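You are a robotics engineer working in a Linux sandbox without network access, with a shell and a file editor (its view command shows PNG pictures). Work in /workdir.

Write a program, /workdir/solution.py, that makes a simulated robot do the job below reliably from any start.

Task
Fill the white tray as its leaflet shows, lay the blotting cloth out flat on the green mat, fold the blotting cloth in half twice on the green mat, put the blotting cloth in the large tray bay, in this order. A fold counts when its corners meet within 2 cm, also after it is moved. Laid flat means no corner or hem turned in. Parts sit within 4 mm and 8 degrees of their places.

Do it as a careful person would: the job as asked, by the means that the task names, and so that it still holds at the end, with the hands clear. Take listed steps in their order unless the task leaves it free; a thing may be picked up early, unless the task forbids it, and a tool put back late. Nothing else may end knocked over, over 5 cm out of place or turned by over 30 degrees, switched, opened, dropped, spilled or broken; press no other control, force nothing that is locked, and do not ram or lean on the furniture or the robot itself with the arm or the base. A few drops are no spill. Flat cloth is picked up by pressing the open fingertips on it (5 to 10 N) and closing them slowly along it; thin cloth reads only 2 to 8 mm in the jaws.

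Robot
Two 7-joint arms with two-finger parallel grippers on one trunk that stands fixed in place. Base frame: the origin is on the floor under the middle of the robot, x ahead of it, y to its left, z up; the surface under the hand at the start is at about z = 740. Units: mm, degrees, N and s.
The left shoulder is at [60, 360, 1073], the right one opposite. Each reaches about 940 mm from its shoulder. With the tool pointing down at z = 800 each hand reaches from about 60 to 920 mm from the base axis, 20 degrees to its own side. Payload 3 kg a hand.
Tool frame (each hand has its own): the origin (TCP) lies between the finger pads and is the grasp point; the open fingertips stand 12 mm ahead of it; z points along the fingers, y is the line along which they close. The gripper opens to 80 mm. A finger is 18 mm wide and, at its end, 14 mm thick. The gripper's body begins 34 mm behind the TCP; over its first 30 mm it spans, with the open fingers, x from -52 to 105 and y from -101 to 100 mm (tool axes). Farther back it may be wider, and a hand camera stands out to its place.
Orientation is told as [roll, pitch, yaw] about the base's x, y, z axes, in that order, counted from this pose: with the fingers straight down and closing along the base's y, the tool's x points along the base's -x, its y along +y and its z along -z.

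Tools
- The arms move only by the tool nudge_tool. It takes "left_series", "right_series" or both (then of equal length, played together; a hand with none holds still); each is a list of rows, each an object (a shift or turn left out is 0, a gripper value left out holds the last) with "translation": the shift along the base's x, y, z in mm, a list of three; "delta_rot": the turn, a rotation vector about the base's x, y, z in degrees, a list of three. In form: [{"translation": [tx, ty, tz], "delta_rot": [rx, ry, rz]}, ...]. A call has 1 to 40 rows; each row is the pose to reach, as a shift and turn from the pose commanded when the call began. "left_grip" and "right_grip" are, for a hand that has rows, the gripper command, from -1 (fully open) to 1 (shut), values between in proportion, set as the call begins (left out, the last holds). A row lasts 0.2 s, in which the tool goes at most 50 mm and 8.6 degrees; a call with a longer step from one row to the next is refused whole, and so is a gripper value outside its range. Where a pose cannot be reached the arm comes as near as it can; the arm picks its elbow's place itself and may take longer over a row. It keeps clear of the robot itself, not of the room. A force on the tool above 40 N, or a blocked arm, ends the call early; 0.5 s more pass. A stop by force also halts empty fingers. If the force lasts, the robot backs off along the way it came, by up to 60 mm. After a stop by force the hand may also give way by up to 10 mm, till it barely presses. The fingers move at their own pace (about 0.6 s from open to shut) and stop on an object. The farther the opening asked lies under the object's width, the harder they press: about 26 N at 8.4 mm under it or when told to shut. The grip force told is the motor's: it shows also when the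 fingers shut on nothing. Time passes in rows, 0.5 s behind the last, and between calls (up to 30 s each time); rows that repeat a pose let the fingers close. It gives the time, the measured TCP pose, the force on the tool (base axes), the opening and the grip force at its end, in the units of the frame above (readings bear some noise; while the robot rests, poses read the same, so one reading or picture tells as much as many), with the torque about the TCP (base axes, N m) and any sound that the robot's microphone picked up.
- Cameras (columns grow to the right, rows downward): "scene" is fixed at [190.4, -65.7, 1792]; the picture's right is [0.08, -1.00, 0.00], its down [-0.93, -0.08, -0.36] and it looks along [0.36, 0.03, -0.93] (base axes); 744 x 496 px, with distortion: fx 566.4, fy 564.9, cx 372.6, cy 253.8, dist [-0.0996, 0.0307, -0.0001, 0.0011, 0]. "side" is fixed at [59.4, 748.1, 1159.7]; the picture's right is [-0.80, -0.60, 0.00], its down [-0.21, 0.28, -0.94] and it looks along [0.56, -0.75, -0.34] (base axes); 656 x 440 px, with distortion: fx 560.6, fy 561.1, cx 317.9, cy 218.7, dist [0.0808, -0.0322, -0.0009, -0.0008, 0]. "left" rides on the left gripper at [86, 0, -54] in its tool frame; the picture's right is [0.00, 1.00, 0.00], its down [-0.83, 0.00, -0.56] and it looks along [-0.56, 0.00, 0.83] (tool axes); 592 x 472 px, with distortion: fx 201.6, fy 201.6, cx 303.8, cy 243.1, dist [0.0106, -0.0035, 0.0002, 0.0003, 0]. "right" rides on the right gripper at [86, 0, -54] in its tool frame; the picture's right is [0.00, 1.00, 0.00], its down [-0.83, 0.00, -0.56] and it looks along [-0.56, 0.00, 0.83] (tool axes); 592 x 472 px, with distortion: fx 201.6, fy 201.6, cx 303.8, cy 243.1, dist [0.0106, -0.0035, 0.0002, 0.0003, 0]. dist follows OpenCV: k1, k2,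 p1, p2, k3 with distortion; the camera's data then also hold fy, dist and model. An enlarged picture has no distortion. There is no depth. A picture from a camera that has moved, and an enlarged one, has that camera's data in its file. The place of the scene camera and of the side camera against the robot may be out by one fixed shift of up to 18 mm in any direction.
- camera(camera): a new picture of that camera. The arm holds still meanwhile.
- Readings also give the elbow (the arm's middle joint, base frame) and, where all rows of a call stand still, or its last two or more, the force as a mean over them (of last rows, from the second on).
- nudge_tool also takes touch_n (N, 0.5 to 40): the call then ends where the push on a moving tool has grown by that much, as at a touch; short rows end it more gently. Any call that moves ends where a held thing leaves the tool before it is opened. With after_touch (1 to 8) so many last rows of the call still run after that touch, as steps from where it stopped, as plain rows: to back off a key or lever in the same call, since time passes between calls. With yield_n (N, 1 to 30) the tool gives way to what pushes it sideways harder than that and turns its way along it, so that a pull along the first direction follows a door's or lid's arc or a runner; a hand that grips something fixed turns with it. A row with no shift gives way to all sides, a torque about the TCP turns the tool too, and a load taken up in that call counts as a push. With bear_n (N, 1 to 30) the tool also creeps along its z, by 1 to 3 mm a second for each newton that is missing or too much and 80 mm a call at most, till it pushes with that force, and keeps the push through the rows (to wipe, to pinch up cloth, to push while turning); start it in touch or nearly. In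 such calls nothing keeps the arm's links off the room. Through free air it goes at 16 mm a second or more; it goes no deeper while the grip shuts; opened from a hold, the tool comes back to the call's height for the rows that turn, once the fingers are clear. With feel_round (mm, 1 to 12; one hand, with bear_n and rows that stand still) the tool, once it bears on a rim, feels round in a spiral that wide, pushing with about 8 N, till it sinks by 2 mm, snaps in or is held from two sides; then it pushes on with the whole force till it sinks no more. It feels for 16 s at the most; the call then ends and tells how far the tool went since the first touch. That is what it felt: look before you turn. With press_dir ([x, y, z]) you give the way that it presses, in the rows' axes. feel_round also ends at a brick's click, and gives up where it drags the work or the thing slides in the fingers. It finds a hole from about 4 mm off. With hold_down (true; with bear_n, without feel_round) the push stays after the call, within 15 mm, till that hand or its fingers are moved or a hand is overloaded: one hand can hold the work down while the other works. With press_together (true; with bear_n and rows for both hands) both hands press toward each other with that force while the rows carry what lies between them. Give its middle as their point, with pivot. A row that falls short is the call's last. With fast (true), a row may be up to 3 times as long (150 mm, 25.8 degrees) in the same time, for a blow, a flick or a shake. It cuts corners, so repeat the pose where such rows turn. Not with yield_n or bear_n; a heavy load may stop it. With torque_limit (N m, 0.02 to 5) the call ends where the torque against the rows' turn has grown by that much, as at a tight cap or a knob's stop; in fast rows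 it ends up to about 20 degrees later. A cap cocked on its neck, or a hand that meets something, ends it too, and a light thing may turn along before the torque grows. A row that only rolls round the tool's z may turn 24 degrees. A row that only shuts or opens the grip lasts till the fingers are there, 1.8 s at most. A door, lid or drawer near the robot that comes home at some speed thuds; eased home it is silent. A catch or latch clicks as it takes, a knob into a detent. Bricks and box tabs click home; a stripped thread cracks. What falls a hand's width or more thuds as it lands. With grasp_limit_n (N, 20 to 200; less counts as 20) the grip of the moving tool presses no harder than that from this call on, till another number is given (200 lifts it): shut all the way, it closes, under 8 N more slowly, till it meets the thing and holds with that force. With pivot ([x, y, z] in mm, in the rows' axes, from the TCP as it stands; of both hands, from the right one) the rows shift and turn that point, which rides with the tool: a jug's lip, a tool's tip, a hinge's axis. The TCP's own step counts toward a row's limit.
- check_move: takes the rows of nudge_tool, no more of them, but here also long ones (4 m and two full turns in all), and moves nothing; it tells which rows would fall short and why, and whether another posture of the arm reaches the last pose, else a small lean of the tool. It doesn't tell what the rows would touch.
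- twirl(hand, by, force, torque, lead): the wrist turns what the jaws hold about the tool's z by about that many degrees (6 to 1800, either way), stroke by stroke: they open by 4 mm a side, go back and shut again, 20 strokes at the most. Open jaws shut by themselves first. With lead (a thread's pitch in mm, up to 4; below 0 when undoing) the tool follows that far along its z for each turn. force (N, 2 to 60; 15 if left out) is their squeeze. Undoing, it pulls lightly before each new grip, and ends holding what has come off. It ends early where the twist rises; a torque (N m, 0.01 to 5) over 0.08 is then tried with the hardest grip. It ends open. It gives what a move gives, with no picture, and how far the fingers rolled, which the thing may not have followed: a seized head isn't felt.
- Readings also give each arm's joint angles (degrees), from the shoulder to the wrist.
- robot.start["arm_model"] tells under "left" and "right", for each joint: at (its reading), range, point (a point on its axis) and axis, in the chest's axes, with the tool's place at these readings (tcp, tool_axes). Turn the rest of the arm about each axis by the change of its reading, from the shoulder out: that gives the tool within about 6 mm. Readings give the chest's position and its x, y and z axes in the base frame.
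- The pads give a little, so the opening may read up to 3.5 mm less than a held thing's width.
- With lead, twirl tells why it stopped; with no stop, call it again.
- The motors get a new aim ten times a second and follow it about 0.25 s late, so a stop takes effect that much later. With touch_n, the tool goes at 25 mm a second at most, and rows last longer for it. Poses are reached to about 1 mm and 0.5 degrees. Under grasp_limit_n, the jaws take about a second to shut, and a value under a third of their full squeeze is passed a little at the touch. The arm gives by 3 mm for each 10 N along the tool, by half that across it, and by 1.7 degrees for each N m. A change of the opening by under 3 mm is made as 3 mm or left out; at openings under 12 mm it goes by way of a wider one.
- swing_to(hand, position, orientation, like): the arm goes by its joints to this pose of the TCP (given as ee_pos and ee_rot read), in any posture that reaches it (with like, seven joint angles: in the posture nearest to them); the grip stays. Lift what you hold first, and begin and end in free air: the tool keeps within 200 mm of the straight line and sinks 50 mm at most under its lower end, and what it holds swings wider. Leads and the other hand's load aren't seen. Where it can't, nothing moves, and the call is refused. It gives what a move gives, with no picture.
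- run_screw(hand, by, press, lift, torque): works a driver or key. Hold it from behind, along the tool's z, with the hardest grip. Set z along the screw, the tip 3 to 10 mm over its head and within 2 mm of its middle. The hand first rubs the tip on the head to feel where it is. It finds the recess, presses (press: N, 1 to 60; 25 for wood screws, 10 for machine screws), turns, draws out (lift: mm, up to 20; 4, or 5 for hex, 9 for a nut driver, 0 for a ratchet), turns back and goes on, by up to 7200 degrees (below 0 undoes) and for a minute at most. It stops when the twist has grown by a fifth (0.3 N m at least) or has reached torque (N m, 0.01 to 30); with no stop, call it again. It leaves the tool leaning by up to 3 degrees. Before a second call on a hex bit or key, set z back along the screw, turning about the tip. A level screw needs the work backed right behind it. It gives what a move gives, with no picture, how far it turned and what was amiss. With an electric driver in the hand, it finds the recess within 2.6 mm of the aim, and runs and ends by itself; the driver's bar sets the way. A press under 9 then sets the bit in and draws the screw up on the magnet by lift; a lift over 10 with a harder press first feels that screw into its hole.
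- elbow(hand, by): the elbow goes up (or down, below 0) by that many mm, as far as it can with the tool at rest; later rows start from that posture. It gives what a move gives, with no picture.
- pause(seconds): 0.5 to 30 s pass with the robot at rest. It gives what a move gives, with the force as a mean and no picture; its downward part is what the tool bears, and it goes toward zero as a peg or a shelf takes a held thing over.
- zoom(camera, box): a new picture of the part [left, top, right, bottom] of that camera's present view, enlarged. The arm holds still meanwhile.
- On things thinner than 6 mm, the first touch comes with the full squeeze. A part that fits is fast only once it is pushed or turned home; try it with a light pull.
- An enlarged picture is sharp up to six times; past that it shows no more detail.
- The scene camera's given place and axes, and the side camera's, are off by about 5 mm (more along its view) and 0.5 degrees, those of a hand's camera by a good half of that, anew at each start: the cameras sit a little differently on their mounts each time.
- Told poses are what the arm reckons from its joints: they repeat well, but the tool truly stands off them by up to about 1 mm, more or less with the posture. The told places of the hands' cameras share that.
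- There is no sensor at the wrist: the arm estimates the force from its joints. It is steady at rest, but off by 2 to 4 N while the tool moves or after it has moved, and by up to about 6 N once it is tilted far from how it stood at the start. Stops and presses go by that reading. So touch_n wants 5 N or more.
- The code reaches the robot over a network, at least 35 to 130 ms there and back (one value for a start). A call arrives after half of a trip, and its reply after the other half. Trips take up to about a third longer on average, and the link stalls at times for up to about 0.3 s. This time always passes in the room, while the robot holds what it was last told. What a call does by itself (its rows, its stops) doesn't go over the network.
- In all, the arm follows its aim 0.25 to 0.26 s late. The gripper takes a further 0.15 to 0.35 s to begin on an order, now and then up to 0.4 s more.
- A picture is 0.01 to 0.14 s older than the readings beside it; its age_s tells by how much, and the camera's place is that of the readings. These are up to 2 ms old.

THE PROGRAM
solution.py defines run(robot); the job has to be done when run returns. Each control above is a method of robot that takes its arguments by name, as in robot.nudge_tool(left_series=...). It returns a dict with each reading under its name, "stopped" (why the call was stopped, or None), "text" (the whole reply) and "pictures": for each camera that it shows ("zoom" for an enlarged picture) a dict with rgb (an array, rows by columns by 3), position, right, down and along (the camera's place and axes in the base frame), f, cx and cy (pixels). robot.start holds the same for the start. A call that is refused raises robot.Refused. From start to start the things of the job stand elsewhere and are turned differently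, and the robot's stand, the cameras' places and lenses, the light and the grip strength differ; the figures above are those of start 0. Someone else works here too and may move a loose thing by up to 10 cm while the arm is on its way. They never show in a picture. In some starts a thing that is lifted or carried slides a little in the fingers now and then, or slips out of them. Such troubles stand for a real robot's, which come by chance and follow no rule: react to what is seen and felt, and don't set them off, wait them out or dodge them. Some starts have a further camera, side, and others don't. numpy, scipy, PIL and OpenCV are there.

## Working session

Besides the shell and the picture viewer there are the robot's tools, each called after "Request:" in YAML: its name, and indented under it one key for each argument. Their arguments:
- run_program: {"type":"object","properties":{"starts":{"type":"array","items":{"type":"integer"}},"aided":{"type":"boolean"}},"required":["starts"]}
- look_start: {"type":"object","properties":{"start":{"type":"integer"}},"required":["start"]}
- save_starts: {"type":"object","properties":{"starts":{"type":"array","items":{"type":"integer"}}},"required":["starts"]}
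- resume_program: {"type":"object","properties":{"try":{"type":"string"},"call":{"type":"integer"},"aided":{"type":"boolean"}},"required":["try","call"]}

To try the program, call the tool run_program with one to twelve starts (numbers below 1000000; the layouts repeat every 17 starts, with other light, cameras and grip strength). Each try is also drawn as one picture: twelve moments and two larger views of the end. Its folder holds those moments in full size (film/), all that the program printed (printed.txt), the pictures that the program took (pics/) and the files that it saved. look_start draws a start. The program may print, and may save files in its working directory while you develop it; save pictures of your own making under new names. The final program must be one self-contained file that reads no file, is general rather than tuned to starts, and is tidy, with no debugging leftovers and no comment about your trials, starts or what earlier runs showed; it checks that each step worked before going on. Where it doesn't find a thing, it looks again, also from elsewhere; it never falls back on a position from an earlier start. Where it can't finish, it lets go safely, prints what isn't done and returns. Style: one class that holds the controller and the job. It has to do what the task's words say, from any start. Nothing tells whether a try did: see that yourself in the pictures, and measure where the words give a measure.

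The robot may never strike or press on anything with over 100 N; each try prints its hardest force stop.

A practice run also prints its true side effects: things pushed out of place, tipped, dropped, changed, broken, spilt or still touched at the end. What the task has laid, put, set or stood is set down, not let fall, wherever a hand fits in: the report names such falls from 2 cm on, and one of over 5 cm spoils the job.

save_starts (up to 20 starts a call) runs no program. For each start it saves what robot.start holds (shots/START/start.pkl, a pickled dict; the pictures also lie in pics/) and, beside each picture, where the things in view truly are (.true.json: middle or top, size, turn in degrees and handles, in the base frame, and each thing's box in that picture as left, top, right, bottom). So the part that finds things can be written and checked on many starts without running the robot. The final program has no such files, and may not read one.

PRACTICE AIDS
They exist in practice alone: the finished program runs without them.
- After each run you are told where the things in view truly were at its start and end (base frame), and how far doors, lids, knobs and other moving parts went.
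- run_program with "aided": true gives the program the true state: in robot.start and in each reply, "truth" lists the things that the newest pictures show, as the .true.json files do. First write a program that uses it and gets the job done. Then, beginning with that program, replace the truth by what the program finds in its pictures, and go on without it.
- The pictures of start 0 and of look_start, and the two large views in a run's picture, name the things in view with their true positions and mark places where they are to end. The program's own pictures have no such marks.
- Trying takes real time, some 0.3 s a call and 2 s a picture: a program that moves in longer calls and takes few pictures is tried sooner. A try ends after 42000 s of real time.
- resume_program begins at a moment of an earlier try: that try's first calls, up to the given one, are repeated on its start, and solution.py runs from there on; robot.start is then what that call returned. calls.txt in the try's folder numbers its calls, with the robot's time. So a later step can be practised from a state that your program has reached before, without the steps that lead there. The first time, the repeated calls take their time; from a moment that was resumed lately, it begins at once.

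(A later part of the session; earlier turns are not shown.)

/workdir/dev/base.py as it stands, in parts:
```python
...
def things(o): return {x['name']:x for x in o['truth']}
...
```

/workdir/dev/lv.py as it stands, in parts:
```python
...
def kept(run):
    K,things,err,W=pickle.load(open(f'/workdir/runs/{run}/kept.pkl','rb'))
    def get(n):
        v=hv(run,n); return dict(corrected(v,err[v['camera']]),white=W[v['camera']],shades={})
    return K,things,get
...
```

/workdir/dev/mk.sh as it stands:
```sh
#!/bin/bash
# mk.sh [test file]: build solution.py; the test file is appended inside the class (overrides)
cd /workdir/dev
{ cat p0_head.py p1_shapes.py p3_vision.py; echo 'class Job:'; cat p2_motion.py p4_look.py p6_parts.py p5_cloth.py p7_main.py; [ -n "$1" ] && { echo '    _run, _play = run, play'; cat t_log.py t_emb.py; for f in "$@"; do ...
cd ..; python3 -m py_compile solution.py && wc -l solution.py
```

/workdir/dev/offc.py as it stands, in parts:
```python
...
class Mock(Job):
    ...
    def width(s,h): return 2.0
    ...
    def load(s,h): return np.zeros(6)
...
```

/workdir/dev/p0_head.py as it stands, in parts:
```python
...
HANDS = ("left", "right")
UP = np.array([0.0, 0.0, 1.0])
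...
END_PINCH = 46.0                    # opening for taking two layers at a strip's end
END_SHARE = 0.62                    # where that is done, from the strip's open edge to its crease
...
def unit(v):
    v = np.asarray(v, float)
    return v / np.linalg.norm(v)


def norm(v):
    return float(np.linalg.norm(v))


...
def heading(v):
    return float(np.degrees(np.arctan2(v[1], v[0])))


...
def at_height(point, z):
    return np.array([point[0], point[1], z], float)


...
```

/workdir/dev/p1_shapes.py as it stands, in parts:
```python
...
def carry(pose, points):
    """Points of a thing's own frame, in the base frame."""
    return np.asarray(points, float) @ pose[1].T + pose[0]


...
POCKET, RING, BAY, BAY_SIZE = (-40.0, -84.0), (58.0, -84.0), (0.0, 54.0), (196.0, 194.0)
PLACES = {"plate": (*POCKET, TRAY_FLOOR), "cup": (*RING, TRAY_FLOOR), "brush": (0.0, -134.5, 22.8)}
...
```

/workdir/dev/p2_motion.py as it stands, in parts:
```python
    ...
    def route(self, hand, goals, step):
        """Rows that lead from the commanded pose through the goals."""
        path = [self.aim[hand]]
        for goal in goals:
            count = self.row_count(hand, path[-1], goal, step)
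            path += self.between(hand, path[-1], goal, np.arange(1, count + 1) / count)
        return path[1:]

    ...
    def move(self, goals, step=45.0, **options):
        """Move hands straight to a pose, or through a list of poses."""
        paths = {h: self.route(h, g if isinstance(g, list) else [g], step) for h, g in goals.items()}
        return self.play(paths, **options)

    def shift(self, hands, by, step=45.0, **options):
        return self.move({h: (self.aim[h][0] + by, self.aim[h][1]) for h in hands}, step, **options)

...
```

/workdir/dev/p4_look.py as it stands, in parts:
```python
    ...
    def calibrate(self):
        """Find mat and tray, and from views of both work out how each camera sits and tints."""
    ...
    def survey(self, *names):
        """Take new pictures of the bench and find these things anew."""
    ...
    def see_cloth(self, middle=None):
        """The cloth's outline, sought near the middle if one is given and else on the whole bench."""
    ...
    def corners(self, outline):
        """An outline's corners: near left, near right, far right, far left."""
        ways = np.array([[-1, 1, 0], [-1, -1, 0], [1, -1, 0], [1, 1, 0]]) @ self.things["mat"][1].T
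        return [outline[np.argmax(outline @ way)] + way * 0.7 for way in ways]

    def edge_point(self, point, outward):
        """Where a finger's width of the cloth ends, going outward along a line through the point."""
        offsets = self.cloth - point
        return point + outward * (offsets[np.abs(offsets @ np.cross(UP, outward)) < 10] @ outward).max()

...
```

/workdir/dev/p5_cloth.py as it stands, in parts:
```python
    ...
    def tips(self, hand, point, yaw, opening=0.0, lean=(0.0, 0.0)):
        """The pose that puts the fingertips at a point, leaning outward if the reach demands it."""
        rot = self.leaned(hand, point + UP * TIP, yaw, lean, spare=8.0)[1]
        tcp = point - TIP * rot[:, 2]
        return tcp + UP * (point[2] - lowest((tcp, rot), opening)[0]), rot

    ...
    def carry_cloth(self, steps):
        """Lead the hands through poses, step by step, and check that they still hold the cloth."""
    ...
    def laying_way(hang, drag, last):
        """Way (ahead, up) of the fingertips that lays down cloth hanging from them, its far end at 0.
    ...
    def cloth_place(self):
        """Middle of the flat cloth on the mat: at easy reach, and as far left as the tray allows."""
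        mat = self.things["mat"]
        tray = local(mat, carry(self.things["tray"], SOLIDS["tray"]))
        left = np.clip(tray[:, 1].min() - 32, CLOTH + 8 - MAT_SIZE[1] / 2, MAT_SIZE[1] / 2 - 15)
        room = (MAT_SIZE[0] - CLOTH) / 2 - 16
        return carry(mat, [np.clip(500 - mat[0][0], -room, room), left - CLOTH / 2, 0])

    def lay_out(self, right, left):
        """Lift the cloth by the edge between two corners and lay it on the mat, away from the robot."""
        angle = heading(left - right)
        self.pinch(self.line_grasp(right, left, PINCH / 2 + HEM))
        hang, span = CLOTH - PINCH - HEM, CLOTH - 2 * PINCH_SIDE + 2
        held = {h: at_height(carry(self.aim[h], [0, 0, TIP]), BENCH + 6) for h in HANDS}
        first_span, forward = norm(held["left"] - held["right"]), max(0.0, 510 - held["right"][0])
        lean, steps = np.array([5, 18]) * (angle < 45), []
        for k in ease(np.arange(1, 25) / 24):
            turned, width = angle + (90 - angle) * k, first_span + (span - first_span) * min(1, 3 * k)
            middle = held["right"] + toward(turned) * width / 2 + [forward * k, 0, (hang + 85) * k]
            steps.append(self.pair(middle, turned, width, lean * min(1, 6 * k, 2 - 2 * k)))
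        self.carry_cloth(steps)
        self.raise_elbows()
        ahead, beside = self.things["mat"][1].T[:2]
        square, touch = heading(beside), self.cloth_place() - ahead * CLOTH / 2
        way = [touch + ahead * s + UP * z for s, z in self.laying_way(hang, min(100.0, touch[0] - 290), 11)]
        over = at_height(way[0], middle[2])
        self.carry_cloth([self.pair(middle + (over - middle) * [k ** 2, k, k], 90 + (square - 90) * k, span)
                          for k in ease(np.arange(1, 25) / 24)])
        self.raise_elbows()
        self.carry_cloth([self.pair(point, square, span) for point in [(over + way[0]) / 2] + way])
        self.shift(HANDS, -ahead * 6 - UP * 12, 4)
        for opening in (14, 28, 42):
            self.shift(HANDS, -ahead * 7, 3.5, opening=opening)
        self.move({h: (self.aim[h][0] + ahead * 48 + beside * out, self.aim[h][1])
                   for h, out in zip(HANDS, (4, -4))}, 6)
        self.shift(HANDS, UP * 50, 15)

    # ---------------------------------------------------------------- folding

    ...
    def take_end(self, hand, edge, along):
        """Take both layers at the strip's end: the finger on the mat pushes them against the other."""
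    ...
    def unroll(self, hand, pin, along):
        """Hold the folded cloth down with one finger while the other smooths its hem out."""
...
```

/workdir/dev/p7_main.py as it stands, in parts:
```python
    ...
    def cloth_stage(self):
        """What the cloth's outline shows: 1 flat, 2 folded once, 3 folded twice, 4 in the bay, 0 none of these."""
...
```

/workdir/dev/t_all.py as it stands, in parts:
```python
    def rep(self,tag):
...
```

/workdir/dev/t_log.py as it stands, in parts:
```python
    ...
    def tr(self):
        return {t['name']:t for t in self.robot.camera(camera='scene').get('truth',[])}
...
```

```bash
cd /workdir && cat dev/p3_vision.py
```

```text
def flipped(edges):
    return edges * [1, 1, 1, -1, -1, -1]


def brush_side(side):
    """One flank of the brush's yellow handle, which thickens toward the tip (+x)."""
    s = np.arange(-82.0, 29.0, 3.0)
    radius = np.interp(s, [-85, -60, -30, 0, 31], [2.6, 3.3, 3.95, 4.5, 4.5])
    return np.c_[s, side * radius, 0 * s, 0 * s - side, 0 * s, 0 * s]


BENCH_TO_TRAY = np.array([0.79, 0.815, 0.835])   # colour of the bench against the tray's floor

# What each thing looks like: a shade (see below), the height of its chief edges, and its edges,
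# each running with the brighter side on its left.
LOOKS = {
    "mat": ("grey", 0.0, flipped(rectangle(*MAT_SIZE, 0, step=8, trim=10))),
    "tray": ("grey", TRAY_WALL, np.vstack([
        rectangle(204, 310, TRAY_WALL, trim=6), flipped(rectangle(196, 302, TRAY_WALL, trim=6)),
        line((-92, -47, 13.5), (92, -47, 13.5)), line((92, -43, 13.5), (-92, -43, 13.5)),
        rectangle(98, 68, 8.5, POCKET, 6, 10), circle(30, 10.5, RING, 30)])),
    "plate": ("blue", 15.0, np.vstack([
        rectangle(85, 55, 15, step=2, trim=7),
        *(circle(10.3, 15, (u, v), 14) for u in (-27, 0, 27) for v in (-12.5, 12.5))])),
    "cup": ("metal", 50.0, np.vstack([flipped(circle(23.8, 50, count=60)), circle(25.2, 50, count=20)])),
    "brush": ("yellow", 0.0, np.vstack([
        brush_side(1), brush_side(-1),
        line((-85, 1.2, 0), (-85, -1.2, 0), 0.5), line((31, -2.5, 0), (31, 2.5, 0), 1)])),
    "rest": ("brown", 7.0, rectangle(115, 32, 6, step=3, trim=4)),
    "leaflet": ("grey", 0.0, np.vstack([
        line((0, 205, 1), (0, -205, 1)),
        line((3, -210, 5), (20, -210, 35), 2), line((20, 210, 35), (3, 210, 5), 2)])),
}


def shade(view, name):
    """A picture in which one kind of surface is bright; colours count with the bench as (1, 1, 1)."""
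    if name not in view["shades"]:
        r, g, b = np.moveaxis(view["rgb"] / view["white"], 2, 0)
        level = (r + g + b) / 3 + 0.08
        image = {
            "grey": lambda: np.log(level),
            "metal": lambda: np.log(level.clip(0, 1.25)),
            "blue": lambda: ((b - np.maximum(r, g)) / level * 6).clip(0, 1) * (1.05 - level).clip(0.2),
            "yellow": lambda: ((np.minimum(r, g) - b) / level.clip(0.75) - 0.2).clip(0, 0.8),
            "brown": lambda: ((r - b) / level).clip(0, 0.6),
            "teal": lambda: np.minimum((g - r - (b - g).clip(0)) / level * 3.6, (b - 0.3) / 0.55).clip(0, 1),
        }[name]()
        image = cv2.GaussianBlur(image.astype(np.float32), (0, 0), 0.7)
        image[view["hidden"]] = np.nan
        view["shades"][name] = image
    return view["shades"][name]


def hiding(view, solids):
    """The view without what these solids, each given by points, cover in it."""
    hidden = view["hidden"].astype(np.uint8)
    for points in solids:
        cv2.fillConvexPoly(hidden, cv2.convexHull(project(view, points).clip(-4000, 4000).astype(np.int32)), 1)
    return dict(view, hidden=hidden > 0, shades={})


def corrected(view, error):
    """The view with its camera shifted and turned on its mount."""
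    place, axes = view["told"]
    mount = view["mount"]
    return dict(view, place=place + mount @ error[:3], axes=turn(mount @ error[3:]) @ axes)


def project(view, points):
    """Pixels (column, row) of points in the base frame."""
    x, y, z = np.moveaxis((points - view["place"]) @ view["axes"], -1, 0)
    x, y = x / np.maximum(z, 1), y / np.maximum(z, 1)
    k1, k2, p1, p2, k3 = view["lens"]
    r = np.minimum(x * x + y * y, 4)
    gain = 1 + k1 * r + k2 * r ** 2 + k3 * r ** 3
    bent = [x * gain + 2 * p1 * x * y + p2 * (r + 2 * x * x), y * gain + p1 * (r + 2 * y * y) + 2 * p2 * x * y]
    return np.stack(bent, -1) * view["focal"] + view["centre"]


def pixel_size(view, point):
    return max(20.0, float((point - view["place"]) @ view["axes"][:, 2])) / view["focal"][0]


def sample(image, pixels):
    pixels = pixels.astype(np.float32)
    return cv2.remap(image, pixels[..., 0], pixels[..., 1], cv2.INTER_LINEAR, borderValue=np.nan)


def top_view(views, name, middle, half, cell):
    """A shade as seen from straight above on the middle's level, and the point that each cell shows."""
    steps = [np.arange(-int(h / cell), int(h / cell) + 1) * cell for h in np.broadcast_to(half, 2)]
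    grid = middle + np.stack(np.meshgrid(*steps, 0.0, indexing="ij"), -1)[:, :, 0]
    top = np.full(grid.shape[:2], np.nan, np.float32)
    for view in views:
        image, blur = shade(view, name), 0.4 * cell / pixel_size(view, middle)
        if blur > 0.6:
            image = cv2.GaussianBlur(image, (0, 0), blur)
        top = np.where(np.isnan(top), sample(image, project(view, grid)), top)
    return top, grid


def search(views, thing, middle, half, yaws, allowed=None):
    """The level pose near the middle at which a thing's edges best match the views, and its score."""
    name, height, edges = LOOKS[thing]
    size = np.linalg.norm(edges[:, :2], axis=1).max()
    cell = 1.0 if size < 100 else 2.0
    rim = int(size / cell) + 1
    top, grid = top_view(views, name, middle + UP * height, np.add(half, rim * cell), cell)
    slope = np.nan_to_num(np.stack(np.gradient(cv2.GaussianBlur(top, (0, 0), 0.8)), -1))
    slope = (slope / (np.linalg.norm(slope, axis=2, keepdims=True) + 0.04)).astype(np.float32)
    grid, best = grid[rim:-rim, rim:-rim], (-1.0, None)
    weight = 1.0 if allowed is None else allowed(grid)
    for yaw in yaws:
        rot, pattern = turn(UP * yaw), np.zeros((2 * rim + 1, 2 * rim + 1, 2), np.float32)
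        cells = np.round(edges[:, :3] @ rot.T / cell).astype(int) + rim
        np.add.at(pattern, (cells[:, 0], cells[:, 1]), np.cross(UP, edges[:, 3:] @ rot.T)[:, :2])
        scores = cv2.matchTemplate(slope, pattern, cv2.TM_CCORR) / len(edges) * weight
        peak = np.unravel_index(scores.argmax(), scores.shape)
        if scores[peak] > best[0]:
            best = float(scores[peak]), placed(*grid[peak][:2], yaw, middle[2])
    return best


def edges_seen(view, thing, pose):
    """A thing's edges in its own frame; the plate's rim shows only on the sides away from the camera."""
    edges = LOOKS[thing][2]
    if thing != "plate":
        return edges
    rim = (np.abs(edges[:, :2]) > [42, 27]).any(axis=1)
    facing = (np.cross(edges[:, 3:], UP) * (local(pose, view["place"]) - edges[:, :3])).sum(axis=1) > 0
    return edges[~(rim & facing)]


def edge_hits(view, thing, pose, reach):
    """Where edges really lie, up to reach from their places: points, pixels, normals, pixels a mm, share seen."""
    edges = edges_seen(view, thing, pose)
    points, way = edges[:, :3], edges[:, 3:]
    pixels, ahead, left = (project(view, carry(pose, points + step)) for step in (0, way, np.cross(UP, way)))
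    along = (ahead - pixels) / (np.linalg.norm(ahead - pixels, axis=1, keepdims=True) + 1e-9)
    normals = along[:, ::-1] * [1, -1]
    scale = np.abs(((left - pixels) * normals).sum(axis=1))
    limit = np.clip(reach * scale, 1.5, 60)
    steps = np.arange(-2 * int(limit.max()) - 5, 2 * int(limit.max()) + 6) / 2
    across = pixels[:, None] + steps[:, None] * normals[:, None]
    profile = sum(sample(shade(view, LOOKS[thing][0]), across + k * along[:, None]) for k in (-1, 0, 1)) / 3
    rise, steps = profile[:, 4:] - profile[:, :-4], steps[2:-2]
    within = np.abs(steps) <= limit[:, None]
    visible = (np.isfinite(rise) | ~within).all(axis=1)
    rise = np.nan_to_num(rise)
    peak = np.where(within, rise, -1).argmax(axis=1).clip(1, len(steps) - 2)
    before, top, after = (rise[np.arange(len(rise)), peak + k] for k in (-1, 0, 1))
    offset = steps[peak] + 0.25 * (before - after) / np.minimum(before - 2 * top + after, -1e-6)
    good = visible & (top > 0.03) & (top >= np.maximum(before, after))
    return points[good], (pixels + offset[:, None] * normals)[good], normals[good], scale[good], visible.mean()


def misfit(view, pose, hits, slack):
    """How far the edges lie from their hits, in units of slack (mm), or of a pixel where that is more."""
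    points, pixels, normals, scale, _ = hits
    return ((project(view, carry(pose, points)) - pixels) * normals).sum(axis=1) / np.maximum(0.8, slack * scale)


def agreement(views, thing, pose):
    """The share of a thing's visible edges that the views bear out."""
    close = seen = 0.0
    for view in views:
        hits = edge_hits(view, thing, pose, 3.0)
        close += (np.abs(misfit(view, pose, hits, 0.8)) < 1.1).sum() / len(edges_seen(view, thing, pose))
        seen += hits[-1]
    return close / max(seen, 0.35)


def nudged(pose, by):
    """A pose shifted by x, y, z, then rolled, pitched and yawed."""
    return pose[0] + by[:3], turn(UP * by[5]) @ pose[1] @ turn([by[3], by[4], 0])


def fit(views, thing, pose, reaches=(5.0, 2.5, 1.5), leeway=(0.0, 0.0, 0.0)):
    """Fit a thing's pose to its edges in the views; leeway tells how far it may rise, roll and pitch."""
    spread, by = np.array([10, 10, *leeway, 10]) + 1e-3, np.zeros(6)
    for reach in reaches:
        hits = [edge_hits(view, thing, nudged(pose, by), reach) for view in views]
        by = spread * least_squares(
            lambda x: np.concatenate([x] + [misfit(view, nudged(pose, x * spread), hit, reach / 4)
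                                            for view, hit in zip(views, hits)]),
            by / spread, loss="cauchy", max_nfev=20).x
    return nudged(pose, by)


def tip_first(views, pose):
    """The brush's pose, turned end for end if ferrule and tuft show beyond the handle's other end."""
    def contrast(pose):
        spots = carry(pose, [[(s, y, 0) for s in range(38, 78, 2)] for y in (0, -8, 8)])
        levels = np.hstack([sample(shade(view, "grey"), project(view, spots)) for view in views])
        return np.nanmean(np.append(np.abs(levels[1:] - levels[0]).min(axis=0), 0))

    return max(pose, (carry(pose, [-54, 0, 0]), pose[1] @ turn(UP * 180)), key=contrast)


def find(views, thing, middle, half, yaw=None, allowed=None):
    """A thing's pose within half of the middle, turned about as told or any way; None if it isn't there."""
    step, period = {"tray": (3, 360), "brush": (2, 360), "cup": (360, 360), "leaflet": (1, 0)}.get(thing, (4, 180))
    if thing == "leaflet":
        yaws = range(-20, 21)
    elif yaw is None or thing == "cup":
        yaws = range(0, period, step)
    else:
        yaws = yaw + step * np.arange(-(30 // step), 30 // step + 1)
    pose = fit(views, thing, search(views, thing, middle, half, yaws, allowed)[1])
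    if thing == "brush":
        pose = fit(views, thing, tip_first(views, pose))
    return pose if agreement(views, thing, pose) > 0.58 else None


def fit_cameras(views, poses, errors):
    """Fit the cameras' errors and the things' poses together, so that all views agree."""
    cameras, things = list(errors), list(poses)
    spread = np.concatenate([[15] * 3 + [0.6] * 3 if c == "scene" else [3] * 3 + [0.35] * 3 for c in cameras]
                            + [[20, 20, 3]] * len(things))
    x = np.concatenate([errors[c] for c in cameras] + [np.zeros(3)] * len(things)) / spread

    def unpack(x):
        found = dict(zip(cameras, (x * spread)[:6 * len(cameras)].reshape(-1, 6)))
        moves = (x * spread)[6 * len(cameras):].reshape(-1, 3)
        return found, {thing: nudged(poses[thing], np.insert(by, 2, [0, 0, 0])) for thing, by in zip(things, moves)}

    def pairs(x):
        found, moved = unpack(x)
        for view in views:
            view = corrected(view, found[view["camera"]])
            yield from ((view, thing, pose) for thing, pose in moved.items())

    for reach in (12.0, 7.0, 4.0, 2.5, 1.5, 1.5):
        hits = [edge_hits(*pair, reach) for pair in pairs(x)]
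        x = least_squares(
            lambda x: np.concatenate([x] + [misfit(view, pose, hit, reach / 4)
                                            for (view, _, pose), hit in zip(pairs(x), hits)]),
            x, loss="cauchy", max_nfev=12).x
    return unpack(x)


def cloth_outline(views, middle, half, height=1.0):
    """The outline of the largest cloth-coloured patch near the middle, anticlockwise; None if there is none."""
    top, grid = top_view(views, "teal", at_height(middle, BENCH + height), half, 0.7)
    mask = (cv2.GaussianBlur(np.nan_to_num(top), (0, 0), 1.2) > 0.5).astype(np.uint8)
    mask = cv2.morphologyEx(mask, cv2.MORPH_CLOSE, np.ones((5, 5), np.uint8))
    contours = cv2.findContours(mask, cv2.RETR_EXTERNAL, cv2.CHAIN_APPROX_NONE)[0]
    cells = max(contours, key=cv2.contourArea, default=None)
    if cells is None or cv2.contourArea(cells) < 12000:
        return None
    outline = grid[cells[:, 0, 1], cells[:, 0, 0]] - UP * height
    return outline if area(outline) > 0 else outline[::-1]


def cloth_end(view, point, outward, reach):
    """How far beyond a point the cloth ends along a line, within reach of it; 0 if no end shows."""
    steps = np.arange(-reach, reach, 0.5)
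    spots = point + steps[:, None, None] * outward + np.arange(-10, 11, 2)[:, None] * np.cross(UP, outward)
    profile = np.nan_to_num(sample(shade(view, "teal"), project(view, spots))).mean(axis=1)
    return float(steps[profile > 0.22].max()) if profile.max() > 0.3 else 0.0


def corner_angle(outline, corner):
    """The angle that an outline makes at a corner, over 25 mm of both edges."""
    outline = np.roll(outline, -np.linalg.norm(outline - corner, axis=1).argmin(), axis=0)
    return abs(wrap(heading(outline[36] - outline[0]) - heading(outline[-36] - outline[0])))


def area(outline):
    return np.cross(outline, np.roll(outline, -1, axis=0))[:, 2].sum() / 2
```

```bash
cd /workdir && for d in runs/048_*; do echo "== $d"; grep -E "^S |slid|^lv" $d/printed.txt | cut -c1-200 | head -7; done; cat dev/t_r1.py dev/t_f4.py
```

```text
== runs/048_start34
S 0 0.56 0.563 [88,85,96,86] z 768.0
S 0 0.59 0.582 [111,92,109,107] z 762.0
S 0 0.69 0.696 [96,93,107,101] z 765.0
S 0 0.73 0.737 [96,93,49,93] z 773.0
S 0 0.73 0.737 [96,93,48,89] z 773.0
S 0 0.73 0.737 [96,93,48,93] z 773.0
S 0 0.73 0.737 [98,93,49,93] z 773.0
== runs/048_start35
S 1 0.99 1.013 [99,93,90,88] z 748.0
S 2 [0,6,1] [-1,-5,6] [281,131,279,131]
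lv -1 w 4.0 trail -41.5 slid -0.5 short 16.0 slid -0.5 short -4.0 S 3 GAP 22 [[0,5,1],[8,15,2],[9,20,4]] [142,134,142,141] 756.0
S 4 GAP 25 [[1,-6,4],[8,8,8],[9,17,7]] [143,144,126,140] 761.0
== runs/048_start36
S 1 0.98 0.999 [98,93,92,100] z 749.0
S 2 [-1,4,0] [-5,-2,0] [272,134,279,136]
lv -3 w 4.0 trail -40.0 STOP ['travel', 'fold_over', 'attempt'] None 362.4
slid -6.5 short 12.0 slid -6.5 short -2.0 S 3 GAP 19 [[-2,4,0],[2,4,1],[4,18,3]] [137,134,139,137] 754.0
S 4 GAP 23 [[-3,-7,8],[1,2,7],[9,13,8]] [146,138,133,136] 759.0
== runs/048_start38
S 1 0.98 1.008 [98,95,92,93] z 745.0
S 2 [0,4,1] [-2,-6,4] [279,135,277,136]
lv 2 w 3.2 trail -49.0 slid -9.5 short -3.0 slid -9.5 short -2.0 S 3 GAP 18 [[1,4,1],[-1,17,2],[6,17,3]] [139,134,139,139] 757.0
S 4 GAP 23 [[-3,-5,3],[5,9,2],[10,14,5]] [146,133,140,139] 760.0
== runs/048_start43
== runs/048_start44
S 0 0.6 0.608 [104,82,93,113] z 754.0
S 0 0.6 0.609 [104,76,95,112] z 755.0
S 0 0.6 0.614 [106,85,88,115] z 754.0
S 1 0.98 1.004 [99,92,90,87] z 748.0
S 2 [-2,5,3] [-2,-7,4] [279,132,279,134]
lv 2 w 3.9 trail -38.0 STOP ['travel', 'fold_over', 'attempt'] None 404.5
slid -2.0 short 7.0 slid -2.0 short -5.0 STOP ['unroll', 'fold_over', 'attempt'] stopped in row 2 (right hand): the force 441.1
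== runs/048_start45
S 1 0.98 1.008 [112,93,88,92] z 751.0
S 2 [1,6,1] [0,-7,13] [279,137,277,136]
lv -7 w 4.2 trail -31.0 slid 2.5 short 13.0 slid 2.5 short 125.0 S 3 GAP 29 [[2,4,1],[8,21,2],[10,27,3]] [146,137,145,139] 758.0
S 4 GAP 35 [[2,-12,7],[14,11,8],[17,20,6]] [154,125,149,139] 760.0
== runs/048_start46
S 1 1.0 1.01 [103,93,88,92] z 748.0
S 2 [0,6,1] [-4,-7,5] [281,135,277,134]
lv -3 w 3.6 trail -41.0 slid -2.5 short 12.0 slid -2.5 short -10.0 S 3 GAP 34 [[0,5,1],[6,29,2],[8,33,5]] [151,137,154,139] 754.0
S 4 GAP 49 [[1,-8,10],[26,12,7],[32,30,5]] [157,161,110,137] 761.0
== runs/048_start48
S 0 0.93 0.957 [104,93,90,85] z 761.0
S 0 0.59 0.598 [90,92,108,102] z 754.0
S 0 0.89 0.9 [98,93,93,97] z 763.0
S 0 0.9 0.934 [98,92,85,113] z 765.0
S 0 0.91 0.929 [98,92,87,108] z 758.0
S 0 0.85 0.873 [98,93,85,109] z 765.0
S 0 0.89 0.911 [126,93,88,70] z 763.0
== runs/048_start50
S 1 0.99 1.003 [103,93,90,93] z 750.0
S 0 [-242,7,0] [-267,-7,8] [263,242,277,265]
S 0 0.91 0.925 [103,93,88,84] z 762.0
S 0 0.92 0.932 [103,93,92,106] z 757.0
S 0 0.87 0.874 [100,93,85,107] z 760.0
S 0 0.82 0.833 [99,93,87,116] z 758.0
S 0 0.78 0.795 [124,92,88,126] z 761.0
    def unroll(self,hand,pin,along,yaw,tilt=4.0):
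        rot=tool_rot(yaw,along[:2]*tilt); y=rot[:,1]*np.sign(rot[:,1]@along)
        at=lambda w,z=0:(pin+UP*z+y*w/2-TIP*rot[:,2],rot)
        self.move({hand:at(0,50)},20,opening=0)
        self.move({hand:[at(0,16),at(0)]},8)
        for w in (16,32,48,64,80): self.move({hand:at(w)},4,opening=w)
        self.shift([hand],UP*50,12)
    def ft(self,hand):
        return np.r_[self.state[hand+'_wrist_force'],self.state[hand+'_ft_torque']]
    def take_end(self, hand, edge, along):
        point,rot=self.end_grasp(edge, along)
        self.press_on_cloth({hand:(point,rot)}, END_PINCH, -4); self.grip([hand],END_PINCH,3); f0=self.ft(hand)
        self.move({hand:(point-UP*5,rot)},5); self.grip([hand],END_PINCH,3); f=self.ft(hand)-f0
        print('F',f.round(2).tolist(),'lever',round(1000*np.cross(along,UP)@f[3:]/f[2]),yaw_and_lean(self.pose(hand)[1])[1].round(1))
        point, rot = self.aim[hand]
        self.play({hand: [(point + along * (END_PINCH / 2 - 2) * k, rot) for k in (0.1, 0.45, 0.8, 1, 1, 1)]}, 0, grasp_limit_n=40)
        self.shut_on_cloth([hand])
    def fold_over(self):
        V=self.V; hand='right'
        nl,nr,fr,fl=self.corners(self.cloth); k=V['k']; left,right=nl+(fl-nl)*k,nr+(fr-nr)*k; along=unit(right-left); yaw=heading(along)+90
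        left,right=self.edge_point(left,-along),self.edge_point(right,along)
        self.take_end(hand,left,along); print('w',self.width(hand))
        start=left+along*(END_PINCH-6)+UP*4; held=END_PINCH-4; L=norm(right-left)
        end=right-along*(held+V['back'])+UP*V['low']; d=norm((end-start)[:2]); h=V['arc']
        way=[(0,4),(3,14),(h*.4,h*.62),(h*.8,h*.92),(h*1.3,h),(d-h*1.1,h),(d-h*.55,h*.8),(d-8,V['low']+10),(d,V['low'])]
        go=lambda way:self.carry_cloth([{hand:p} for p in self.route(hand,[self.tips(hand,at_height(start+along*s,BENCH+z),yaw) for s,z in way],10)])
        go(way[:3]); self.look(hand); go(way[3:5]); self.look(hand); go(way[5:])
        for w in (24,48): self.shift([hand],along*12,6,opening=w)
        self.shift([hand],UP*50,12); self.look(hand); t=self.tr()['blotting cloth']; print(np.round(t['own_corners']-nr).astype(int).tolist())
        self.unroll(hand,nr+(fr-nr)*V['k2']-along*92+UP*0.5,along,yaw); self.look(hand)
        return (left+right)/2
    def run(self):
        self.V=dict(arc=45,low=8,back=2,k=.62,k2=.35)
        self.restore(); self.see_cloth(self.cloth_place()); hand='right'
        if area(self.cloth)>28000: self.see_cloth(self.fold_over()); self.rep('packet')
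        K=self.corners(self.cloth); c=K[1]; out=unit(K[1]-K[3])
        for d,z in ((out,-2.0),):
            yaw=heading(d)+90
            self.travel({hand:self.tips(hand,c-d*60+UP*40,yaw)},opening=0)
            self.move({hand:[self.tips(hand,c-d*s+UP*h,yaw) for s,h in ((60,9),(40,6),(16,5),(16,z),(16,50))]},5)
            self.see_cloth(c-out*90); self.rep('packet')
    def unroll(self,hand,pin,along,yaw,tilt=4.0):
        rot=tool_rot(yaw,along[:2]*tilt); y=rot[:,1]*np.sign(rot[:,1]@along)
        at=lambda w,z=0:(pin+UP*z+y*w/2-TIP*rot[:,2],rot)
        self.move({hand:at(0,50)},20,opening=0)
        self.move({hand:[at(0,16),at(0)]},8)
        for w in (16,32,48,64,80): self.move({hand:at(w)},4,opening=w)
        self.shift([hand],UP*50,12)
    def fold_over(self):
        V=self.V; hand='right'
        nl,nr,fr,fl=self.corners(self.cloth); k=V['k']; left,right=nl+(fl-nl)*k,nr+(fr-nr)*k; along=unit(right-left); yaw=heading(along)+270
        left,right=self.edge_point(left,-along),self.edge_point(right,along)
        self.take_end(hand,left,along); print('w',self.width(hand))
        start=left+along*(END_PINCH-6)+UP*4; held=END_PINCH-4; L=norm(right-left)
        end=right-along*(held+V['back'])+UP*V['low']; d=norm((end-start)[:2]); h=V['arc']
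        way=[(0,4),(3,14),(h*.4,h*.62),(h*.8,h*.92),(h*1.3,h),(d-h*1.1,h),(d-h*.55,h*.8),(d-8,V['low']+10),(d,V['low'])]
        go=lambda way:self.carry_cloth([{hand:p} for p in self.route(hand,[self.tips(hand,at_height(start+along*s,BENCH+z),yaw) for s,z in way],10)])
        go(way[:5]); self.look(hand); go(way[5:])
        self.shift([hand],-UP*(V['low']-1),4)
        for w in (16,32,48): self.shift([hand],along*8,4,opening=w)
        self.shift([hand],UP*50,12); self.look(hand)
        self.see_cloth((left+right)/2); self.rep('loose')
        self.travel({hand:self.tips(hand,right-along*80+UP*70,yaw)})
        self.unroll(hand,right-along*92+UP*0.5,along,yaw); self.look(hand)
        return (left+right)/2
    def run(self):
        import traceback
        self.V=dict(arc=45,low=8,back=2,k=.45)
        try:
            self.calibrate(); self.survey('tray','leaflet','rest',*PLACES); self.see_cloth(); self.make_room(); self.survey('tray')
            K=self.corners(self.see_cloth()); self.lay_out(K[1],K[2]); self.see_cloth(self.cloth_place()); self.rep('flat')
            K=self.corners(self.cloth); self.lay_out(K[2],K[3]); self.see_cloth(self.cloth_place()); self.rep('flat')
            self.fold_across(); self.see_cloth(self.cloth_place()); self.rep('strip')
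            self.see_cloth(self.fold_over()); self.rep('packet')
        except Exception as e:
            print(traceback.format_exc()[-400:] if not isinstance(e,Unfinished) else e)
```

```bash
cd /workdir && python3 - <<'E'
import json,glob
f=glob.glob('shots/0/*scene*.true.json')+glob.glob('pics/*scene*.true.json')
print(f[:3])
d=json.load(open(f[0]))
for t in (d if isinstance(d,list) else d.get('things',d)):
    if 'cloth' in str(t)[:200]: print(json.dumps(t)[:1500])
E
cat dev/offc.py; nproc
```

```text
[]
# offline: clearances of all cloth moves against the filled tray, for all layouts
import sys,pickle,time,numpy as np
sys.path.insert(0,'/workdir/dev')
from truth import truth
r=lambda n:open('/workdir/dev/'+n).read()
exec(r('p0_head.py')+r('p1_shapes.py')+r('p3_vision.py')+'class Job:\n'+r('p2_motion.py')+r('p4_look.py')+r('p5_cloth.py')+r('p6_parts.py')+r('p7_main.py'))
np.set_printoptions(precision=0,suppress=True)
def quad(C): return np.vstack([line(C[i],C[(i+1)%len(C)],1)[:,:3] for i in range(len(C))])
def box(c,dx,dy): return quad([c+[-dx,dy,0],c+[-dx,-dy,0],c+[dx,-dy,0],c+[dx,dy,0]])
class Mock(Job):
    def __init__(s,i):
        T=truth(i); s.shoulder={"left":np.array([60,360,1073.]),"right":np.array([60,-360,1073.])}
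        s.aim={h:(np.array(PARK[h]),DOWN) for h in HANDS}; s.w={h:80 for h in HANDS}; s.filled=[]; s.low={}
        m=T['green mat']; s.things={'mat':placed(*(m.get('centre') or m.get('top'))[:2],0)}
        for k,n in dict(tray='build-up tray',plate='welled mixing plate',cup='rinsing cup',brush='build-up brush',rest='wooden brush rest').items():
            if n in T: s.things[k]=placed(*T[n]['centre'][:2],T[n]['yaw'])
        s.things['leaflet']=placed(*(s.things['mat'][0][:2]+[255,430]),0); s.tray_home=s.things['tray']; C=np.array(T['blotting cloth']['own_corners'],float); C[:,2]=740
        s.cloth=quad([C[0],C[1],C[2],C[2]+toward(heading(C[2]-C[1])+90)*140]); s.tag=None
    def pose(s,h): return s.aim[h]
    def width(s,h): return 2.0
    def play(s,paths,opening=None,**o):
        for h,P in paths.items():
            if opening is not None: s.w[h]=opening
            if s.tag:
                pts=s.obstacles()
                g=min(clearance(p,s.w[h],pts) for p in P); s.low[s.tag+h[0]]=min(s.low.get(s.tag+h[0],99),round(g))
            s.aim[h]=P[-1]
        return True
    def raise_elbows(s,*a): pass
    def untwist(s,*a): pass
    def check_cloth(s,h): pass
    def look(s,h): return None
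    def still_there(s,*a): return True
    def load(s,h): return np.zeros(6)
    def hover(s,hand,thing,pose,*a): return pose
    def lower(s,*a): return 0
if __name__=='__main__':
  cloth_end=lambda *a:0.0
  import io,contextlib
  for i in range(17):
    J=Mock(i); t0=J.things['tray']; J.make_room(); t=J.things['tray']
    for k in PLACES: J.things[k]=chain(t,(np.array(PLACES[k]),np.eye(3)))
    J.filled=list(PLACES); again=J.make_room(); J.park()
    with contextlib.redirect_stdout(io.StringIO()):
        J.tag='lay'; J.lay_out(*J.cloth_edge()); J.park(); c=J.cloth_place(); J.cloth=box(c+[10,0,0],135,135)
        J.tag='f1'; p=J.strip_place(c,np.array([0,1.,0])); J.fold_across(); J.park(); J.cloth=box(p+[67,0,0],67,138)
        J.tag='f2'; J.fold_over(); J.park(); J.cloth=box(p+[67,-69,0],67,69)
        J.tag='bay'; J.put_away()
    free=local(J.things['mat'],carry(t,SOLIDS['tray']))[:,1].min()+200
    print(i,'slide',(t[0]-t0[0])[:2],round(turn_vector(t[1]@t0[1].T)[2]),again,'free',round(free),'flat',c[:2],'strip',p[:2],{k:v for k,v in J.low.items() if v<9})
2Traceback (most recent call last):
  File "<stdin>", line 4, in <module>
IndexError: list index out of range
```

```bash
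cd /workdir && ls runs/048_start46 && ls runs/048_start46/pics | grep png | tail -32 | tr '\n' ' '; cat dev/mont.py; python3 - <<'E'
import pickle
k=pickle.load(open('/workdir/runs/048_start46/kept.pkl','rb'))[0]
print(k[2][2])
E
```

```text
calls.txt
film
film.png
job.pkl
kept.pkl
pics
printed.txt
solution.py
200_scene.png 202_right.png 213_right.png 215_right.png 218_left.png 220_left.png 248_zoom.png 249_scene.png 251_right.png 257_right.png 265_zoom.png 266_scene.png 267_zoom.png 268_zoom.png 269_zoom.png 270_zoom.png 272_left.png 274_left.png 276_left.png 278_left.png 279_scene.png 280_scene.png 282_left.png 284_left.png 285_scene.png 288_right.png 294_right.png 302_zoom.png 303_zoom.png 304_zoom.png 305_zoom.png 306_scene.png import sys,cv2,numpy as np
# mont.py out cols width files...
out,cols,w=sys.argv[1],int(sys.argv[2]),int(sys.argv[3]); fs=sys.argv[4:]
ims=[]
for f in fs:
    im=cv2.imread(f); im=cv2.resize(im,(w,int(im.shape[0]*w/im.shape[1])),interpolation=cv2.INTER_AREA if w<im.shape[1] else cv2.INTER_CUBIC)
    cv2.putText(im,f.split('/')[-1][:-4][:24],(3,14),0,.45,(0,0,255),1); ims.append(im)
h=max(i.shape[0] for i in ims)
ims=[np.pad(i,((0,h-i.shape[0]),(0,0),(0,0))) for i in ims]
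while len(ims)%cols: ims.append(ims[0]*0)
cv2.imwrite(out,np.vstack([np.hstack(ims[i:i+cols]) for i in range(0,len(ims),cols)]))
{'name': 'blotting cloth', 'centre': [491.0, -307.0, 742.0], 'corners': [[559.0, -387.0, 747.0], [560.0, -235.0, 744.0], [421.0, -236.0, 745.0], [425.0, -389.0, 741.0]], 'top_z': 754.0, 'own_corners': [[425.0, -384.0, 742.0], [425.0, -389.0, 741.0], [433.0, -356.0, 746.0], [431.0, -360.0, 743.0]], 'lies_open': 0.3}
```

```bash
cd /workdir && p=runs/048_start46/pics; python3 dev/mont.py /tmp/a.png 3 520 $p/213_right.png $p/215_right.png $p/218_left.png $p/220_left.png $p/248_zoom.png $p/265_zoom.png
```

```text
(no output)
```

View /tmp/a.png

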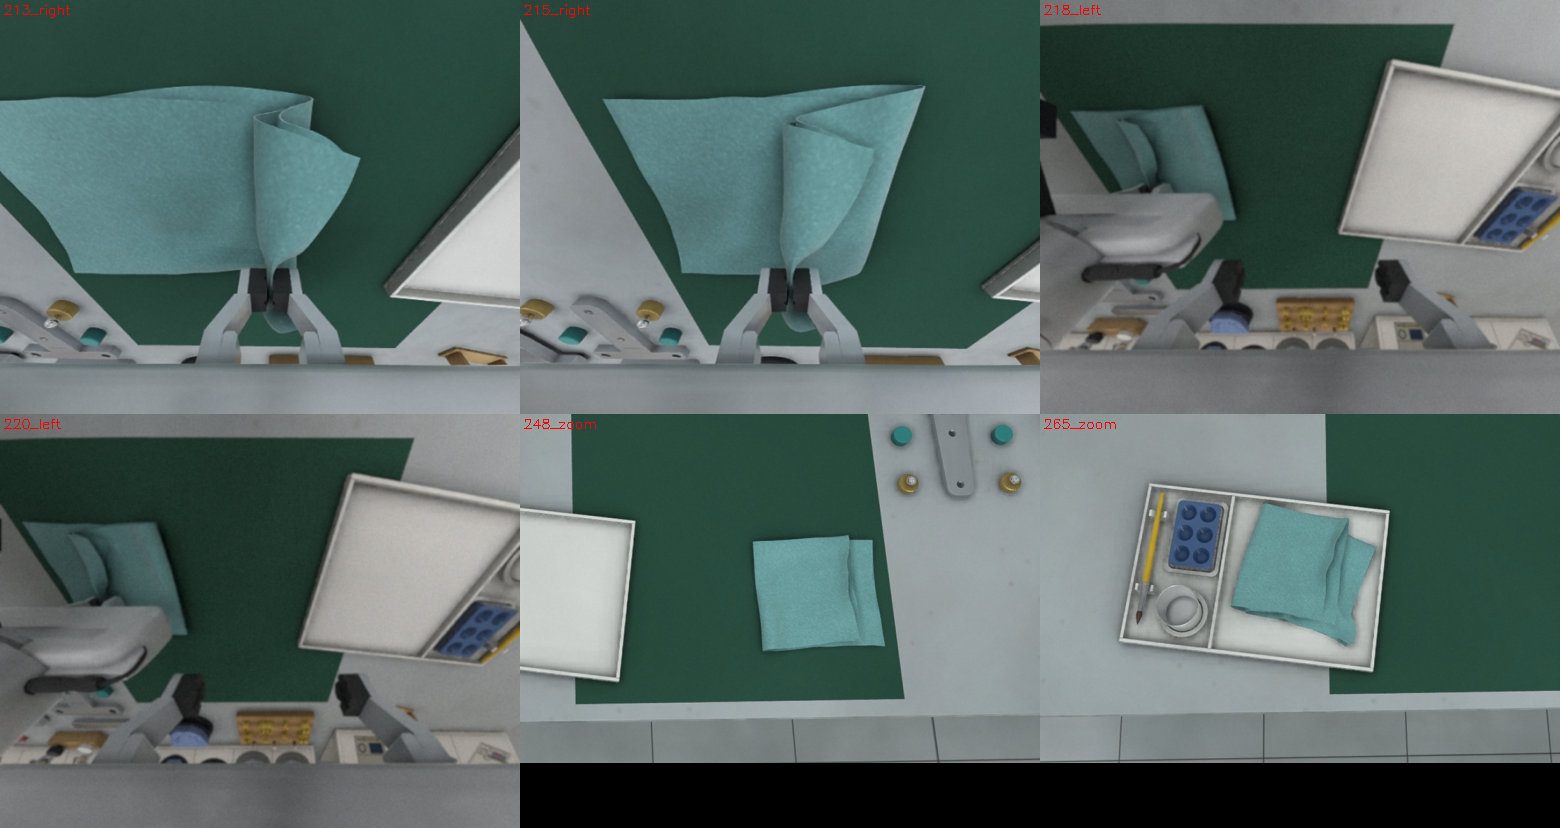

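```bash
cd /workdir
cat > dev/keys.py <<'E'
import pickle,glob
K={}
for f in glob.glob('/workdir/shots/*/start.pkl'):
    d=pickle.load(open(f,'rb')); K[int(f.split('/')[-2])]=[round(v) for v in d['left_ee_pos']+d['right_ee_pos']] if isinstance(d['left_ee_pos'],list) else [round(v) for v in list(d['left_ee_pos'])+list(d['right_ee_pos'])]
open('/workdir/dev/t_key.py','w').write(f'''    def number(self):
        K={K!r}
        me=np.r_[self.robot.start['left_ee_pos'],self.robot.start['right_ee_pos']]
        return min(K,key=lambda k:norm(me-K[k]))
''')
print(K)
E
python3 dev/keys.py
python3 - <<'E'
import re
p='/workdir/dev/p5_cloth.py'; s=open(p).read()
old=s[s.index("        way = [touch + ahead * s + UP * z for s, z in self.laying_way(hang, min(100.0"):s.index("        over = at_height(way[0], middle[2])")]
new='''        way = [touch + ahead * s + UP * z for s, z in self.laying_way(hang, min(100.0, touch[0] - 290), 27)]
'''
s=s.replace(old,new)
old=s[s.index("        self.shift(HANDS, -ahead * 6 - UP * 12, 4)"):s.index("        self.shift(HANDS, UP * 50, 15)\n\n    # ---------------------------------------------------------------- folding")]
new='''        self.shift(HANDS, -ahead * 6 - UP * 14, 5)
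        self.shift(HANDS, -ahead * 14 - UP * 14, 4)
        for opening in (14, 28, 42):
            self.shift(HANDS, -ahead * 7, 3.5, opening=opening)
        self.move({h: (self.aim[h][0] + ahead * 60 + beside * out, self.aim[h][1])
                   for h, out in zip(HANDS, (4, -4))}, 6)
'''
s=s.replace(old,new)
open(p,'w').write(s)
E
cat > dev/t_v1.py <<'E'
    def sub(self,tag,hand='right'):
        r=self.robot.camera(camera=hand); t={t['name']:t for t in r.get('truth',[])}.get('blotting cloth') or self.tr()['blotting cloth']
        C=np.array(t['own_corners'],float)[self.order]
        if tag=='0': self.c0=C[0]; return
        I=lambda a:str(np.round(a).astype(int).tolist()).replace(' ','')
        print(tag,round(C[0][1]-self.c0[1]),I(C[2:]-C[0])[1:-1],end=' | ')
    def fold_over(self):
        kind,over=self.V
        near_left, near_right, far_right, far_left = self.corners(self.cloth)
        along = unit(near_right + far_right - near_left - far_left)
        def ends(share):
            return (self.edge_point(near_left + (far_left - near_left) * share, -along),
                    self.edge_point(near_right + (far_right - near_right) * share, along))
        def lead(*way):
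            goals = [self.tips("right", left + unit(right - left) * s + UP * z, heading(along) + 90) for s, z in way]
            self.carry_cloth([{"right": pose} for pose in self.route("right", goals, 10)])
        left, right = ends(END_SHARE); L=norm(right-left)
        start, stop = END_PINCH - 6, L - 42 + over
        self.take_end("right", left, along); self.sub('0')
        print('V',self.V,'w', self.width("right"), end=' ')
        if kind=='P':
            lead((start + 3, 14), (start + 18, 28), (start + 36, 44), (start + 62, 55),(stop,55)); self.sub('hi')
            lead((stop,8))
        else:
            R=L/2-42+over/2-6; c=stop-R
            lead((start + 3, 14), (start + 18, 30), (start + 50, 62), (c-20,R-4), (c,R)); self.sub('top')
            lead(*[(c+R*np.sin(a),max(8,R*np.cos(a))) for a in np.radians([15,30,45,60,75,90])])
        self.sub('lo')
        self.shift(["right"], -UP * 6, 3)
        for opening in (16, 32, 48):
            self.shift(["right"], along * 8, 4, opening=opening)
        self.shift(["right"], UP * 50, 12); self.sub('rel')
        for share in (0.68, 0.28):
            self.unroll("right", ends(share)[1] + along * (over/2 - 90) + UP * 0.5, along); self.sub('un')
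        print()
    def run(self):
        import traceback
        n=self.number(); self.V=[('P',6),('P',20),('C',10),('C',24)][[0,1,2,3,5,7,9,10,12,13,14,15].index(n)%4]
        try:
            self.calibrate(); self.survey('tray','leaflet','rest',*PLACES); self.see_cloth()
            for self.stage,step in enumerate((self.spread_cloth,self.fold_across,self.fold_over,self.put_away)):
                step(); self.see_cloth(carry(self.things["tray"], [*BAY, 0]) if self.stage == 3 else self.cloth_place()); self.rep(self.cloth_stage())
        except Exception as e:
            print(traceback.format_exc()[-400:] if not isinstance(e,Unfinished) else e)
E
sed -i 's/^    def stage_log.*/&/' dev/t_all.py; python3 - <<'E'
s=open('/workdir/dev/t_all.py').read()
i=s.index("    def run(self):")
open('/workdir/dev/t_rep.py','w').write(s[:i])
E
bash dev/mk.sh dev/t_rep.py dev/t_key.py dev/t_v1.py
```

```text
{3: [513, 176, 1011, 484, -234, 1058], 8: [438, 296, 1016, 531, -174, 1058], 5: [598, 326, 1000, 521, -88, 998], 9: [516, 347, 1014, 587, -160, 1014], 2: [485, 308, 1066, 596, -225, 1064], 11: [582, 326, 1066, 572, -94, 1002], 13: [507, 349, 1013, 409, -35, 1060], 6: [446, 331, 1031, 652, -147, 976], 14: [591, 292, 1057, 556, -261, 1026], 7: [598, 268, 989, 533, -236, 981], 0: [544, 381, 1056, 526, -119, 1064], 10: [493, 222, 986, 516, -204, 1074], 15: [609, 269, 1075, 552, -308, 1020], 12: [391, 348, 1076, 635, -123, 1075], 16: [416, 336, 1062, 508, -79, 1014], 4: [457, 289, 993, 621, -202, 996], 1: [452, 253, 976, 623, -151, 1068]}
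1583 solution.py
```

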